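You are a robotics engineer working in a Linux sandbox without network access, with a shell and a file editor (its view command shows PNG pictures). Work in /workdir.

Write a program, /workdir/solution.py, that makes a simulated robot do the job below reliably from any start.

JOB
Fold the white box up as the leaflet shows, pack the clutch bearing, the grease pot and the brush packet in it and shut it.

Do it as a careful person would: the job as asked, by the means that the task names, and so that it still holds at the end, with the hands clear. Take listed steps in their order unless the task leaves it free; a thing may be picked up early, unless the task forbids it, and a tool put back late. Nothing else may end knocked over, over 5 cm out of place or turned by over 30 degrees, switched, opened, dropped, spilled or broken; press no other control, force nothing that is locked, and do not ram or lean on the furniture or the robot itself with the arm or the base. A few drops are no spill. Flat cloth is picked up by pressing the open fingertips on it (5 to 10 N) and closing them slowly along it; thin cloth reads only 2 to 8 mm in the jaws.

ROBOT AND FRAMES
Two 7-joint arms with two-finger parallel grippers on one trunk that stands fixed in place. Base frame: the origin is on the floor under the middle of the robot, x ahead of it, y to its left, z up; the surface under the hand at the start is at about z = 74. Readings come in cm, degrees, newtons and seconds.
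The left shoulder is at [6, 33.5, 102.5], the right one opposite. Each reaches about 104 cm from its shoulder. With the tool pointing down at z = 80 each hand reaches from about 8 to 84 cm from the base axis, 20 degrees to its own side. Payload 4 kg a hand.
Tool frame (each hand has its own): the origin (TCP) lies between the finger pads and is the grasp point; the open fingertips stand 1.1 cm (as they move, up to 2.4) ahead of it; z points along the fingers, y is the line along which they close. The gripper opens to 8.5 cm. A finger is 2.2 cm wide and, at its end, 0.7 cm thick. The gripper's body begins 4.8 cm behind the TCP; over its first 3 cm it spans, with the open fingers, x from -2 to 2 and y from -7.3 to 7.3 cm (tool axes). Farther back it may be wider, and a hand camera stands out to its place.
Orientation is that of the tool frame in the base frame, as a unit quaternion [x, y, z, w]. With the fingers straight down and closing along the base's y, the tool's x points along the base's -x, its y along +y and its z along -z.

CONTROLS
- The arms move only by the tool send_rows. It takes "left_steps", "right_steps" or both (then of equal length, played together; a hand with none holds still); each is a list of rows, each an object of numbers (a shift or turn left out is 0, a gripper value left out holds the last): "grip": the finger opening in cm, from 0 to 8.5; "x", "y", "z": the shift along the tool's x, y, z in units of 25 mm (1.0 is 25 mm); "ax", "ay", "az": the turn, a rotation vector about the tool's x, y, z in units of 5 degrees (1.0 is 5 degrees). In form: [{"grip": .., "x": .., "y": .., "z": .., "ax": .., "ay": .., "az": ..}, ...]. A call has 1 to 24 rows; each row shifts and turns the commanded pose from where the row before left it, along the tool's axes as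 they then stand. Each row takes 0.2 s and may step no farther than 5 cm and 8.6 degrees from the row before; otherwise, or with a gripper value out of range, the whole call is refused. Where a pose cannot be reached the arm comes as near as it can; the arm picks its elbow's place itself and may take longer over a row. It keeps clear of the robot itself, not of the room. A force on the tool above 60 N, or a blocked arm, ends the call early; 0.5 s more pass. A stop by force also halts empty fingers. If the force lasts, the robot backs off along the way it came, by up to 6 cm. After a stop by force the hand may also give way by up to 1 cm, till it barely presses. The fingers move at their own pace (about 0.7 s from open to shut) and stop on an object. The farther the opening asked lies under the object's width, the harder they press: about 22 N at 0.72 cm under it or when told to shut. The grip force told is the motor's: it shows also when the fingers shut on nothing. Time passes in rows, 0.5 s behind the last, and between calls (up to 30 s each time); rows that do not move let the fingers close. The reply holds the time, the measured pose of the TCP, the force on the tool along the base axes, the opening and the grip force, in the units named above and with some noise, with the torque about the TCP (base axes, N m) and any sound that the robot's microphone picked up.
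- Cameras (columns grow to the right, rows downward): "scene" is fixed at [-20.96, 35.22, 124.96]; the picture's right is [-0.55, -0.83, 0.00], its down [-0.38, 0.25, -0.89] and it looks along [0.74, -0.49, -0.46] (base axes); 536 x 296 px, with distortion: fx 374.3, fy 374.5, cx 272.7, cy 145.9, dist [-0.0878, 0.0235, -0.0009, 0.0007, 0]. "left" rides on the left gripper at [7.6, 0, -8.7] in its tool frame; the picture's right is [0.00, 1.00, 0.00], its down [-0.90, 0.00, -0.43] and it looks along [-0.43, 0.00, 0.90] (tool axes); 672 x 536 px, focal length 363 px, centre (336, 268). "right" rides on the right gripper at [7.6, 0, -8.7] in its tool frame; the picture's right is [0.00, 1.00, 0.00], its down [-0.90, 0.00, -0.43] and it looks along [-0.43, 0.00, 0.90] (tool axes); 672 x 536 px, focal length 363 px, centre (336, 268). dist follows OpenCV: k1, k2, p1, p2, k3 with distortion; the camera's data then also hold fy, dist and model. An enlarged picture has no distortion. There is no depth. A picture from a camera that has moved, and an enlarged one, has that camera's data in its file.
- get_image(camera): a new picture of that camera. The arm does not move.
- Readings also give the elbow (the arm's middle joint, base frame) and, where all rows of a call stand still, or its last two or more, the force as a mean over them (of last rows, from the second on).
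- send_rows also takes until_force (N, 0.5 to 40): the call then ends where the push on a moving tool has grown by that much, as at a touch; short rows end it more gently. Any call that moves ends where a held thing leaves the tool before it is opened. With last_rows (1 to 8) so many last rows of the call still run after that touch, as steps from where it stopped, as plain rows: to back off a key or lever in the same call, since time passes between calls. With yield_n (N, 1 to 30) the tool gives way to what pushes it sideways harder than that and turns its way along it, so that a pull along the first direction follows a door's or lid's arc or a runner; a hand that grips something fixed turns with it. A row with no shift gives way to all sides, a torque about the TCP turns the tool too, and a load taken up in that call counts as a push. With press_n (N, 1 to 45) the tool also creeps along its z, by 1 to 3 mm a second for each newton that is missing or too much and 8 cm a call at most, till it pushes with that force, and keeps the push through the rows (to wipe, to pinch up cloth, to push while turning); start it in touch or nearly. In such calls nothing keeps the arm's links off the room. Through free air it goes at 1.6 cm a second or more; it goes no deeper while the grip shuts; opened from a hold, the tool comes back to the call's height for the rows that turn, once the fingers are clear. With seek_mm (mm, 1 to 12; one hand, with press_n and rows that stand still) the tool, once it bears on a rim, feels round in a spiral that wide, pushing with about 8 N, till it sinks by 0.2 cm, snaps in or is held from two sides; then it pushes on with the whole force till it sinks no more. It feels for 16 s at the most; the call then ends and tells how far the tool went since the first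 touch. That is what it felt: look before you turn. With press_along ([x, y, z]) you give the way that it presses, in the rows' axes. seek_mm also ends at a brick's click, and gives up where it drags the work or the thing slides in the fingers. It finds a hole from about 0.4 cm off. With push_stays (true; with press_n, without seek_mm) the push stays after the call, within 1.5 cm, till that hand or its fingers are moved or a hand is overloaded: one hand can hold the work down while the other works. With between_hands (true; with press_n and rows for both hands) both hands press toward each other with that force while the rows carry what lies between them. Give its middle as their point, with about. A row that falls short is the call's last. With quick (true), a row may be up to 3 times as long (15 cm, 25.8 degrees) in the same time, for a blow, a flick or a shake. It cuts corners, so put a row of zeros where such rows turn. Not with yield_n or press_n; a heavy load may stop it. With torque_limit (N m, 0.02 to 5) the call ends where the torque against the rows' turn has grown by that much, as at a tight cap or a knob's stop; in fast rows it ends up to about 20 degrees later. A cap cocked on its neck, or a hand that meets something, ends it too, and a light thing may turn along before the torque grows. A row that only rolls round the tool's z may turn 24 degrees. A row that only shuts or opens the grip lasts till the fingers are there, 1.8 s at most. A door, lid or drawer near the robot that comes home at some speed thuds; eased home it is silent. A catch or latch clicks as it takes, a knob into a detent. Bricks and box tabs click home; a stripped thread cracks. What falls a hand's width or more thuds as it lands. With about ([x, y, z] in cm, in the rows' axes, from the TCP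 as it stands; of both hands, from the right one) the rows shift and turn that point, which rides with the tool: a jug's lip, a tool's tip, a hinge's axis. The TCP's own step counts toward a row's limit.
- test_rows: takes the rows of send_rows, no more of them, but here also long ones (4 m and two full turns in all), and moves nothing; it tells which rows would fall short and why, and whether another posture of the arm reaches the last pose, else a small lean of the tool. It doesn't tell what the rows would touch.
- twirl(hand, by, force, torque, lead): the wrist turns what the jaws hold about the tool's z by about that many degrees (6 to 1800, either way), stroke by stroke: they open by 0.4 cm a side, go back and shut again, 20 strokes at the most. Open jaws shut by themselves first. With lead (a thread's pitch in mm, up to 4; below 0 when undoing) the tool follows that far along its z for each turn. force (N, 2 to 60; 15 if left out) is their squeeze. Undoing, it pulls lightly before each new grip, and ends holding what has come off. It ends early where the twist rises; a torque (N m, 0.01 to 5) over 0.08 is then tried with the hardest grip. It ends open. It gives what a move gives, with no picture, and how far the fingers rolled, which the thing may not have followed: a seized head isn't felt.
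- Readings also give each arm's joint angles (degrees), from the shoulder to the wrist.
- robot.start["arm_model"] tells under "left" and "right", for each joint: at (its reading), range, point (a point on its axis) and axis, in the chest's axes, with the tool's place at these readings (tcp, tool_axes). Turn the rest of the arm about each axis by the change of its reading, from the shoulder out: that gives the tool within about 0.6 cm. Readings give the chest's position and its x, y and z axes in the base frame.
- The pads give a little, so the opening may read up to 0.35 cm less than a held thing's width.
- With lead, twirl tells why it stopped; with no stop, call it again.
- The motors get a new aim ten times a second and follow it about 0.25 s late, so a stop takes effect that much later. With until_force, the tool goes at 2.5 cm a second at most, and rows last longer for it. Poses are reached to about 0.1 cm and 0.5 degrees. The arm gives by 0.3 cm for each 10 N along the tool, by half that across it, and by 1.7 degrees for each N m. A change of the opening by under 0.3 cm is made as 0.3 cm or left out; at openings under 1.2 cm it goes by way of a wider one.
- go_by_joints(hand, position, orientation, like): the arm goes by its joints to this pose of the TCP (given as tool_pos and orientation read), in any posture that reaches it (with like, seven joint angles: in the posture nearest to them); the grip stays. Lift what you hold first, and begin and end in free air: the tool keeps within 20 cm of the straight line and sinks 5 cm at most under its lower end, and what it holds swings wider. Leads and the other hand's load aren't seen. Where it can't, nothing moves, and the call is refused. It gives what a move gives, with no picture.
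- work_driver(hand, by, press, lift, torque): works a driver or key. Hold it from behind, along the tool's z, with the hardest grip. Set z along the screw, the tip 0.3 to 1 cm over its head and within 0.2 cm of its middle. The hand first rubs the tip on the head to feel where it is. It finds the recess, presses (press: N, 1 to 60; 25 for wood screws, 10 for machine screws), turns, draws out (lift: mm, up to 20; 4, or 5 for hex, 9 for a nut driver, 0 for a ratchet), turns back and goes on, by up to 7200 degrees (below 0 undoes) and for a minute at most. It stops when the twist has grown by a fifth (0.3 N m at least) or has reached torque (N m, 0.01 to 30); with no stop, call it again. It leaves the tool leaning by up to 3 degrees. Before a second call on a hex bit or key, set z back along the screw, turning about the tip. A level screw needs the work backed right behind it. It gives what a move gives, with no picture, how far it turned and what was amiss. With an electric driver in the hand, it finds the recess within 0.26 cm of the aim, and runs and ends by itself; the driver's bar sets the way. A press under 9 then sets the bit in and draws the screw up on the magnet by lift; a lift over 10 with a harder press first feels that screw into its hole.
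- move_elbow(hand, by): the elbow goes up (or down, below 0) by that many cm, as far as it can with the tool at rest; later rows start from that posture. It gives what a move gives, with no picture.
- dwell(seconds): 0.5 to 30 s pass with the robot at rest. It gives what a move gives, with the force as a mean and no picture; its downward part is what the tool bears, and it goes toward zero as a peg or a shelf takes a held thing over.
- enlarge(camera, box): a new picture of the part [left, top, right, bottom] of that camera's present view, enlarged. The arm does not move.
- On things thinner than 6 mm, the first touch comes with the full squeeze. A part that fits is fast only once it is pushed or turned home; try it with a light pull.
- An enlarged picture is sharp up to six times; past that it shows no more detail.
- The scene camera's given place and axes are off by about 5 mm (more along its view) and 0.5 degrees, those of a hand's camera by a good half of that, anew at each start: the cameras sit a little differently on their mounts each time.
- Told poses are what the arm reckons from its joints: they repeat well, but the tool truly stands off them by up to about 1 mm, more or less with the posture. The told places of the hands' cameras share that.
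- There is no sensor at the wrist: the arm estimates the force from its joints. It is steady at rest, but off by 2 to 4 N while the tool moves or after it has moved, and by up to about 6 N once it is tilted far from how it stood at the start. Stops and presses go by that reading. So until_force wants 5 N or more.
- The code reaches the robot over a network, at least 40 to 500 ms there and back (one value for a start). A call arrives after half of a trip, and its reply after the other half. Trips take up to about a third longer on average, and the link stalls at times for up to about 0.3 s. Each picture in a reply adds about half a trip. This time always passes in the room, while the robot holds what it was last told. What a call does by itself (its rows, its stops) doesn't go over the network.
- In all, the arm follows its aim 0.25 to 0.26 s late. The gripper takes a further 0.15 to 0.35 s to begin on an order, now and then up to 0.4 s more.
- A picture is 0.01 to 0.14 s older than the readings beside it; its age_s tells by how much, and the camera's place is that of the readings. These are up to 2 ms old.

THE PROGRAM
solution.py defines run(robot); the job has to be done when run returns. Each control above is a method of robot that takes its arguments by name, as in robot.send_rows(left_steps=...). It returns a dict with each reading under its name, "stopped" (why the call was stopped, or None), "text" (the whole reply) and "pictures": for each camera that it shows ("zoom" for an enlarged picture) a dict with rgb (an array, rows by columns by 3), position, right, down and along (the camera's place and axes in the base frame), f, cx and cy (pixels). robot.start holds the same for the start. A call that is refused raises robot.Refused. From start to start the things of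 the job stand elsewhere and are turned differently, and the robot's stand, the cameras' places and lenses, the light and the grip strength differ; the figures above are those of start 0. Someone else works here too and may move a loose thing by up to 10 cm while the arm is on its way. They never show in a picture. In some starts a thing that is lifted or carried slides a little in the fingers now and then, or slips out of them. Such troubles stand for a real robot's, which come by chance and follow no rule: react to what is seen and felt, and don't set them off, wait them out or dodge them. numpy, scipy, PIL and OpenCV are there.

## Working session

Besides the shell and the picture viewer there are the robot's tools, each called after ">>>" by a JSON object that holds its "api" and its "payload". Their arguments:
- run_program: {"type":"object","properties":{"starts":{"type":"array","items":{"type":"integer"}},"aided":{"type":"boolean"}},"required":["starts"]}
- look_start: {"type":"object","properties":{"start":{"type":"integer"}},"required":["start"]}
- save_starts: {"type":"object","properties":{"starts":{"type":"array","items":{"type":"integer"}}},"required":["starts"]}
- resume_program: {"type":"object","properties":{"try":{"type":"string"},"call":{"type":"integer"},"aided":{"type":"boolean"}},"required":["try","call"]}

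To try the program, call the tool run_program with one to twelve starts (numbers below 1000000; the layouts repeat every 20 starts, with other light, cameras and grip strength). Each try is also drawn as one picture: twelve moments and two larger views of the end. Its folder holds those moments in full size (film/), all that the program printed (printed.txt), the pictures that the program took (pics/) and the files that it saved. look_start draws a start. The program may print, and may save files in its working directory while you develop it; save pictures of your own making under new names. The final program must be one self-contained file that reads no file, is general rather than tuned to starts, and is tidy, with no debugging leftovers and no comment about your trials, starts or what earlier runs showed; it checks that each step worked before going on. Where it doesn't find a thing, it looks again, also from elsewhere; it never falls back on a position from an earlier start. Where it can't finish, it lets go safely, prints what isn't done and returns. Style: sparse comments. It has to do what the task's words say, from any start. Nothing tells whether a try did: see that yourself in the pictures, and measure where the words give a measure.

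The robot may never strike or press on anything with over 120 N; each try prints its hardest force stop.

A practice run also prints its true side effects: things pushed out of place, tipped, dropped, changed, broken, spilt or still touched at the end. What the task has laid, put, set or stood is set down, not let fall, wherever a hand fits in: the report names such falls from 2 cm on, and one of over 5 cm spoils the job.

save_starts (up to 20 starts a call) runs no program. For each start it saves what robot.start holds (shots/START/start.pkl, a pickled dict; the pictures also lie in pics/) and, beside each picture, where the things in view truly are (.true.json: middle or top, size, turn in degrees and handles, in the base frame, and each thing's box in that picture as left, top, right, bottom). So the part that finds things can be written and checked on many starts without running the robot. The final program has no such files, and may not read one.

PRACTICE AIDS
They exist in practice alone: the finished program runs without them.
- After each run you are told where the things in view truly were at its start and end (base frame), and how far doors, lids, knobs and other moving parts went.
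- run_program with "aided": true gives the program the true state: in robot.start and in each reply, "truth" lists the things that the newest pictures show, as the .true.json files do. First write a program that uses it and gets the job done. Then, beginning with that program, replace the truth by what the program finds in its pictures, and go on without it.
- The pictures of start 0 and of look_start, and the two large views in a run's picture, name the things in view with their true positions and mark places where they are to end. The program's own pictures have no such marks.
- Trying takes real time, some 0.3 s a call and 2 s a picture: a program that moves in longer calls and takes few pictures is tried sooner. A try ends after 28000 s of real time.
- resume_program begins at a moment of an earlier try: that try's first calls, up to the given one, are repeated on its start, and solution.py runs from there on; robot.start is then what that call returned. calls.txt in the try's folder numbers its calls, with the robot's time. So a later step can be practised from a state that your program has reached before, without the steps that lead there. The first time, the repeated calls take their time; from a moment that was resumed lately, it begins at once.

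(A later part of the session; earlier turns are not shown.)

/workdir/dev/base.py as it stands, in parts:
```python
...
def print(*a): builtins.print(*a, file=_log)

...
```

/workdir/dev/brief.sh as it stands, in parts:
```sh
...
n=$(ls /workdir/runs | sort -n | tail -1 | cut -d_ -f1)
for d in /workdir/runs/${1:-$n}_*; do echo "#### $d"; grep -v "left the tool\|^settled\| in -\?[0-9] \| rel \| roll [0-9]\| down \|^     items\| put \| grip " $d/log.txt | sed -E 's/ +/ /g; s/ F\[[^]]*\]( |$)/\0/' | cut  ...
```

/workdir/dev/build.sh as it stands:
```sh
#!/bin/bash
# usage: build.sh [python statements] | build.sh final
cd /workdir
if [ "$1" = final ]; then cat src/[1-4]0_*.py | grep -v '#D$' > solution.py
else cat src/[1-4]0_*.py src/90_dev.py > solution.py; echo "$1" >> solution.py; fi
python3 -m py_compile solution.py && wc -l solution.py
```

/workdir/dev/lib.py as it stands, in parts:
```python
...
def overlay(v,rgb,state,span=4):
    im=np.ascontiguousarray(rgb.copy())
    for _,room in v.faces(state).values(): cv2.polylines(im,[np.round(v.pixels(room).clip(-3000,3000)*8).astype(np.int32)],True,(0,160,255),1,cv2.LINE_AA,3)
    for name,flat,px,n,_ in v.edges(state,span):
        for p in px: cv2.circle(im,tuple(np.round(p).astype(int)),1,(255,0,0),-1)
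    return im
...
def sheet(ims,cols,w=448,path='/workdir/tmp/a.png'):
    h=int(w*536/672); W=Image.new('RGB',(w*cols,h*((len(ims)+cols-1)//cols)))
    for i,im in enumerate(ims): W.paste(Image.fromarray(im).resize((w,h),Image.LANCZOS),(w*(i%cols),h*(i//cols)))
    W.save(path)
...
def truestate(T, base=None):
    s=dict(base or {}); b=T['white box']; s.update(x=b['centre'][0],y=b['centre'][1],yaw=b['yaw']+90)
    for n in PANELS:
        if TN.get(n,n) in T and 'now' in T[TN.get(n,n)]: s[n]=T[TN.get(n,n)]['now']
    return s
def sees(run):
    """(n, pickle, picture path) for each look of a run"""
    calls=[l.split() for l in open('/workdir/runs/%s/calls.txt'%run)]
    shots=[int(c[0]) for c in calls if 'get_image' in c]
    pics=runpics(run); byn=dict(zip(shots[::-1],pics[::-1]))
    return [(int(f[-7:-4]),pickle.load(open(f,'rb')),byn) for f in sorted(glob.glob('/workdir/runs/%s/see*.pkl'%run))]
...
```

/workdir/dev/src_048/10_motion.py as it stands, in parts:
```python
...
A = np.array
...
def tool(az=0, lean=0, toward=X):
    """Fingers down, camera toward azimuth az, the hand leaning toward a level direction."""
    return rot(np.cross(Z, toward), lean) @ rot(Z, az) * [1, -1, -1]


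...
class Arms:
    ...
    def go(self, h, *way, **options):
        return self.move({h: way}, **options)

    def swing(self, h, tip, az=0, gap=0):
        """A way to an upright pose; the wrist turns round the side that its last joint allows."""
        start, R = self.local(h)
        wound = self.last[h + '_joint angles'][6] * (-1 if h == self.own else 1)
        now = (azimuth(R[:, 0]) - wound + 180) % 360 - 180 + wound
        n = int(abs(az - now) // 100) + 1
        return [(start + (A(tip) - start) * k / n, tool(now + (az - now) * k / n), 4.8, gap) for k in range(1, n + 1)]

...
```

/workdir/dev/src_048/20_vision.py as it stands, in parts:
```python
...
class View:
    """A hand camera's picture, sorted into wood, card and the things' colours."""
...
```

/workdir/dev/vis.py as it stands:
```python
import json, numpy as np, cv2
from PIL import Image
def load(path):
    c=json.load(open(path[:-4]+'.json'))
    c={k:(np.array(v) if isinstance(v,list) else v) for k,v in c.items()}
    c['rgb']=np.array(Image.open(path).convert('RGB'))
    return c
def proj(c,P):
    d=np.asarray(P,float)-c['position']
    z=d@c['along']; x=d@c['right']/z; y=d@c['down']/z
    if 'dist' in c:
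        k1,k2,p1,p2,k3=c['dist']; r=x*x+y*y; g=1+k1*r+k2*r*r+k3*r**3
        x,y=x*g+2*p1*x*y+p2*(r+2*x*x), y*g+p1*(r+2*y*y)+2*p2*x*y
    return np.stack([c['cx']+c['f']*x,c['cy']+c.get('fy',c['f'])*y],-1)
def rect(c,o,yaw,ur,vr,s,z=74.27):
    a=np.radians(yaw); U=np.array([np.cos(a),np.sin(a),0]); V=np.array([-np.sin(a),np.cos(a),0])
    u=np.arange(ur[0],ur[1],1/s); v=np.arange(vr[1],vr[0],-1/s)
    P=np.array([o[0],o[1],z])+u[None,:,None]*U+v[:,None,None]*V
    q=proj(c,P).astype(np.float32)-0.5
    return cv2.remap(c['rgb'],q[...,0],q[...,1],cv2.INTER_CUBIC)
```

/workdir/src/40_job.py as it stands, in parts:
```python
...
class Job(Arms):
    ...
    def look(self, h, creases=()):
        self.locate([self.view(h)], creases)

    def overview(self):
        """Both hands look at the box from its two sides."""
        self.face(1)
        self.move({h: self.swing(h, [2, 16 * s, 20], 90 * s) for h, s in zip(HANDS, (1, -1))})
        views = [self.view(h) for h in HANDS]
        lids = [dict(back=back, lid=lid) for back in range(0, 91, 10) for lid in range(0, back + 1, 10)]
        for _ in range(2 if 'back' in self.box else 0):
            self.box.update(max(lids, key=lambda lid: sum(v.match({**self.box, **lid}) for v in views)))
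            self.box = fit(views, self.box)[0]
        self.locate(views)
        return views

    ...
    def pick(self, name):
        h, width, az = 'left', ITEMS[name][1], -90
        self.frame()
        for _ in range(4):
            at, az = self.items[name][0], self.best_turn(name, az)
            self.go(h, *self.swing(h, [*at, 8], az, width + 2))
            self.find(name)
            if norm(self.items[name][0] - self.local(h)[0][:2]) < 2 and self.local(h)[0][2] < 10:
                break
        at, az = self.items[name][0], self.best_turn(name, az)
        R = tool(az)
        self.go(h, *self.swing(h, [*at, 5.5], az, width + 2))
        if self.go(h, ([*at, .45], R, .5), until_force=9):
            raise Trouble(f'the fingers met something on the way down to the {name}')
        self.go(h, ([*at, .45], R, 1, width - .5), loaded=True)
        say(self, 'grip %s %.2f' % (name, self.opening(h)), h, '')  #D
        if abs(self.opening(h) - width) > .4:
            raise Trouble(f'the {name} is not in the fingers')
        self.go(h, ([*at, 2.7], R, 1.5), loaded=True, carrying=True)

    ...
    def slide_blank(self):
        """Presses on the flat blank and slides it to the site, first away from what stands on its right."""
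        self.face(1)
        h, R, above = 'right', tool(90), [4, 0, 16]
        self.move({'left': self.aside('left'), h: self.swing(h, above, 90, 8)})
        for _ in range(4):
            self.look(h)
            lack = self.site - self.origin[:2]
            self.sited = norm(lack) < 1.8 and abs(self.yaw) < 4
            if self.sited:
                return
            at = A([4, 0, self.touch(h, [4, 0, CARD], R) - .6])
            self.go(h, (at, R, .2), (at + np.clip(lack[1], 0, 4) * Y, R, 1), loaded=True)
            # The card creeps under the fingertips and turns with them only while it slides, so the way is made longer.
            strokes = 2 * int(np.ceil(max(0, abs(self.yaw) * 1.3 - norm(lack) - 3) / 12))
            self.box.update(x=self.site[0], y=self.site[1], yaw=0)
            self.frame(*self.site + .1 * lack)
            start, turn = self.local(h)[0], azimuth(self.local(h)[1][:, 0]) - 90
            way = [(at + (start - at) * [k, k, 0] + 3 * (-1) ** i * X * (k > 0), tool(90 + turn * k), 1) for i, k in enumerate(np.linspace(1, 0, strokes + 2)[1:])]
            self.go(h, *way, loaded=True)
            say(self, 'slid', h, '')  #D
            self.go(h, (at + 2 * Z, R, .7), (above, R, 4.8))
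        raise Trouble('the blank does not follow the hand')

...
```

```bash
cd /workdir/dev; cat lib.py; cat > t5.py <<'E'
from lib import *
exec(open('/workdir/src/30_ways.py').read()); exec(open('/workdir/src/40_job.py').read())
run=sys.argv[1]; n=int(sys.argv[2]); S={k:(d,byn) for k,d,byn in sees(run)}; d,byn=S[n]
ims=[]
for k,h in ((n-1,'left'),(n,'right')):
    p=load(byn[k]); v=View(p,d['mounts'][h]); ims.append(overlay(v,p['rgb'],d['box']))
print(d['box']); print(truestate(d['truth']))
sheet(ims,2,672)
E
python3 t5.py 048_start2 325
```

```text
import sys,json,glob,time,pickle
sys.path.insert(0,'/workdir/dev')
from vis import load
from PIL import Image, ImageDraw
exec(open('/workdir/src/10_motion.py').read()+open('/workdir/src/20_vision.py').read())
np.set_printoptions(precision=2, suppress=True, linewidth=200)
def overlay(v,rgb,state,span=4):
    im=np.ascontiguousarray(rgb.copy())
    for _,room in v.faces(state).values(): cv2.polylines(im,[np.round(v.pixels(room).clip(-3000,3000)*8).astype(np.int32)],True,(0,160,255),1,cv2.LINE_AA,3)
    for name,flat,px,n,_ in v.edges(state,span):
        for p in px: cv2.circle(im,tuple(np.round(p).astype(int)),1,(255,0,0),-1)
    return im
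def classes(v):
    im=np.zeros(v.card.shape+(3,),np.uint8); im[v.seen]=(90,0,90); im[v.wood]=(120,80,30); im[v.card]=255
    for k,c in zip(ITEMS,((255,0,0),(255,255,0),(0,0,255))): im[v.colours[k]]=c
    return im
def sheet(ims,cols,w=448,path='/workdir/tmp/a.png'):
    h=int(w*536/672); W=Image.new('RGB',(w*cols,h*((len(ims)+cols-1)//cols)))
    for i,im in enumerate(ims): W.paste(Image.fromarray(im).resize((w,h),Image.LANCZOS),(w*(i%cols),h*(i//cols)))
    W.save(path)
def dbg(*a): print(*a)
def runpics(run): return sorted(f for f in glob.glob('/workdir/runs/%s/pics/*.png'%run) if not f.split('/')[-1].startswith('000'))
TN = {'front': 'front wall', 'rim': 'wall top', 'inner': 'inner wall', 'back': 'back wall', 'flap': 'lid flap', 'left wing': 'left lid wing', 'right wing': 'right lid wing'}
def truestate(T, base=None):
    s=dict(base or {}); b=T['white box']; s.update(x=b['centre'][0],y=b['centre'][1],yaw=b['yaw']+90)
    for n in PANELS:
        if TN.get(n,n) in T and 'now' in T[TN.get(n,n)]: s[n]=T[TN.get(n,n)]['now']
    return s
def sees(run):
    """(n, pickle, picture path) for each look of a run"""
    calls=[l.split() for l in open('/workdir/runs/%s/calls.txt'%run)]
    shots=[int(c[0]) for c in calls if 'get_image' in c]
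    pics=runpics(run); byn=dict(zip(shots[::-1],pics[::-1]))
    return [(int(f[-7:-4]),pickle.load(open(f,'rb')),byn) for f in sorted(glob.glob('/workdir/runs/%s/see*.pkl'%run))]
def finetruth(T):
    s=truestate(T); names={TN.get(n,n):n for n in PANELS}
    flat={'lid':(20,0),'lid flap':(29.3,0),'back wall':(10.25,0),'front wall':(-10.27,0),'wall top':(-12.72,0),'inner wall':(-15.2,0),'white box':(0,0),'left lid wing':(20,8.93),'right lid wing':(20,-8.93),'left side':(0,9.78),'right side':(0,-9.78)}
    P=[(flat[n],T[n]['centre'][:2]) for n in flat if n in T and abs(T[n].get('now',0))<1 and abs(T.get('front wall' if flat[n][0]<0 else 'back wall',{}).get('now',0))<1]
    if len(P)>3:
        a,b=A([p for p,_ in P]),A([q for _,q in P]); a0,b0=a-a.mean(0),b-b.mean(0)
        yaw=np.degrees(np.arctan2((a0[:,0]*b0[:,1]-a0[:,1]*b0[:,0]).sum(),(a0*b0).sum())); o=b.mean(0)-rot(Z,yaw)[:2,:2]@a.mean(0)
        s.update(x=o[0],y=o[1],yaw=yaw)
    return s
def mountfit(views,states):
    m=views[0].mount
    for span in (14,7,4,3):
        E=[(v,placed(s),e) for v,s in zip(views,states) for e in v.edges(s,span)]
        f=lambda p: np.concatenate([((v.pixels(e[1]@at[e[0]][0].T+at[e[0]][1],p[:6])-e[2])*e[3]).sum(1)+p[6] for v,at,e in E]+[p*.1])
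        p=least_squares(f,[*m,0],loss='soft_l1',f_scale=1).x; m[:]=p[:6]
    return p,np.median(abs(f(p)))
{'back': 90, 'lid': 84.17908728245456, 'x': 40.74677889500602, 'y': 10.994468688104165, 'yaw': -1.2574502297120198, 'right side': 90, 'right front ear': 90, 'right back ear': 83.34853374443622, 'left side': 90, 'left front ear': 90, 'left back ear': 79.69226898188349, 'front': 87.90347583468181, 'rim': 82, 'inner': 97, 'right wing': 88.0, 'left wing': 88.0, 'flap': 99.43350992363992}
{'x': 40.6, 'y': 11.2, 'yaw': -1.0, 'rim': 80.4, 'inner': 98.5, 'back': 90.6, 'lid': 91.7, 'left side': 89.3, 'left front ear': 89.5, 'left back ear': 90.0, 'left wing': 87.3, 'right side': 89.6, 'right front ear': 89.5, 'right wing': 87.3}
```

View /workdir/tmp/a.png

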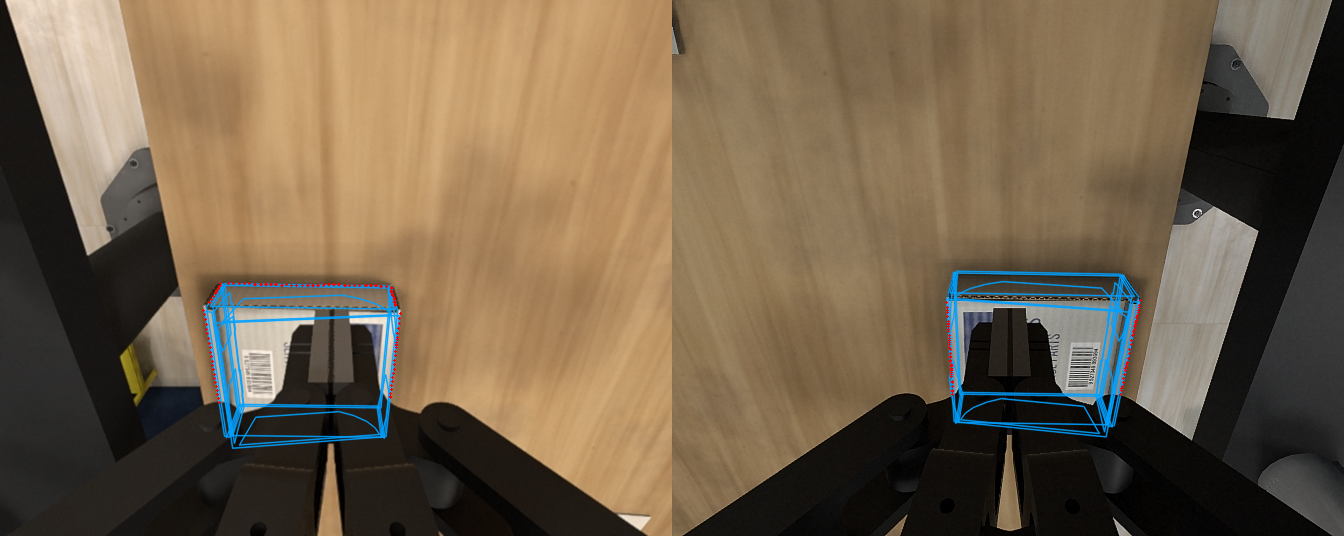

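```bash
cd /workdir; for s in 8 12 2; do awk '/== 2 /,/== 3 /' runs/048_start$s/log.txt | sed -E 's/ +/ /g' | cut -c1-150; done; cd dev; python3 - <<'E'
from lib import *
for run in ('048_start8','048_start12','048_start2'):
    for n,d,byn in sees(run)[:6]:
        print(run,n,A([d['box'][k] for k in ('x','y','yaw')]))
E
```

```text
== 2 slide the blank clear, call 50, t 84
88 see#52 [-0.01 0.09 -0.18] sh 0.92 
 ! stopped stopped in row 18 (right hand): the held thing left the tool; the commanded pose is now the measured one
104 slid R[3.8 0.1 0.2] F[-4 -2 12] box[-1.7 -2.0]14
 ! stopped stopped in row 4 (right hand): the held thing left the tool; the commanded pose is now the measured one
108 see#60 [ 0.52 1.17 -9.37] sh 0.07 
108 see#60 far [-0.08 0.08 0.16] sh 0.94 
 ! stopped stopped in row 11 (right hand): the held thing left the tool; the commanded pose is now the measured one
122 slid R[3.8 0.2 0.3] F[-4 0 10] box[-0.7 -0.2]7
 ! stopped stopped in row 3 (right hand): the held thing left the tool; the commanded pose is now the measured one
125 see#68 [-0.04 0.01 -0.14] sh 0.92 
135 slid R[3.7 0.2 0.3] F[-4 0 9] box[-0.2 0.1]3
 ! stopped stopped in row 3 (right hand): the held thing left the tool; the commanded pose is now the measured one
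138 see#75 [-0.05 0.09 -0.12] sh 0.94 
== 3 stand a side up, call 75, t 138
== 2 slide the blank clear, call 38, t 72
74 see#40 [-0.07 -0.05 0.41] sh 0.94 
 ! stopped stopped in row 7 (right hand): the held thing left the tool; the commanded pose is now the measured one
86 slid R[3.9 -0.0 0.3] F[-4 -2 10] box[0.7 -0.9]-10
 ! stopped stopped in row 4 (right hand): the held thing left the tool; the commanded pose is now the measured one
89 see#48 [-0.04 -0.02 -0.3 ] sh 0.96 
99 slid R[3.8 0.2 0.3] F[-4 -0 8] box[0.1 0.4]-5
 ! stopped stopped in row 3 (right hand): the held thing left the tool; the commanded pose is now the measured one
102 see#55 [-0.11 -0.05 -0.41] sh 0.90 
111 slid R[3.9 0.2 0.3] F[-6 2 10] box[-0.1 0.4]-3
 ! stopped stopped in row 3 (right hand): the held thing left the tool; the commanded pose is now the measured one
114 see#62 [-0.04 -0.03 0.01] sh 0.93 
== 3 stand a side up, call 62, t 114
== 2 slide the blank clear, call 38, t 72
74 see#40 [-0.1 0.01 0.34] sh 0.95 
 ! stopped stopped in row 8 (right hand): the held thing left the tool; the commanded pose is now the measured one
86 slid R[4.0 -0.1 0.2] F[-2 -4 11] box[0.9 -1.2]-8
 ! stopped stopped in row 4 (right hand): the held thing left the tool; the commanded pose is now the measured one
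89 see#48 [-0.04 -0.05 0.27] sh 0.92 
98 slid R[3.8 0.1 0.3] F[-4 -1 11] box[0.0 0.3]-4
 ! stopped stopped in row 3 (right hand): the held thing left the tool; the commanded pose is now the measured one
101 see#55 [-0.03 -0.01 0.05] sh 0.92 
== 3 stand a side up, call 55, t 101
048_start8 7 [42.1  -9.92 30.84]
048_start8 52 [42.09 -9.91 30.82]
048_start8 60 [43.72  1.28 14.16]
048_start8 68 [44.56  2.01  6.86]
048_start8 75 [44.95  2.19  2.88]
048_start8 81 [45.01  2.19  2.86]
048_start12 7 [ 50.24  -3.68 -17.56]
048_start12 40 [ 50.23  -3.65 -17.59]
048_start12 48 [ 50.86   5.28 -10.3 ]
048_start12 55 [50.29  5.55 -5.41]
048_start12 62 [50.16  5.57 -2.99]
048_start12 68 [50.16  5.63 -2.97]
048_start2 7 [ 50.84   1.59 -12.64]
048_start2 40 [ 50.8    1.61 -12.66]
048_start2 48 [51.66 11.45 -7.73]
048_start2 55 [50.87 11.79 -3.95]
048_start2 61 [50.91 11.77 -3.94]
048_start2 72 [51.15 11.92 -3.48]
```

```bash
cd /workdir; python3 - <<'E'
p='src/40_job.py'; s=open(p).read()
s=s.replace("self.swing(h, [2, 16 * s, 20], 90 * s) for","self.swing(h, [2, 16 * s, 20], 90 * s, 8.5) for")
s=s.replace("""        for _ in range(4):
            self.look(h)
            lack""","""        for _ in range(6):
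            self.look(h)
            lack""")
s=s.replace("""            # The card creeps under the fingertips and turns with them only while it slides, so the way is made longer.
""","""            # The card creeps under the fingertips and turns only while it slides, so both way and turn are made longer.
""")
s=s.replace("""tool(90 + turn * k), 1) for i, k in enumerate(np.linspace(1, 0, strokes + 2)[1:])]""","""tool(90 + turn * (1.5 * k - .5)), 1)
                   for i, k in enumerate(np.linspace(1, 0, strokes + 2)[1:])]""")
s=s.replace("""self.go(h, (at + 2 * Z, R, .7), (above, R, 4.8))""","""self.go(h, (at + 2 * Z, way[-1][1], .7), (above, R, 4.8))""")
open(p,'w').write(s)
E
dev/build.sh "RETRIES, STOP, RESUME = 2, 99, None"
```

```text
1104 solution.py
```

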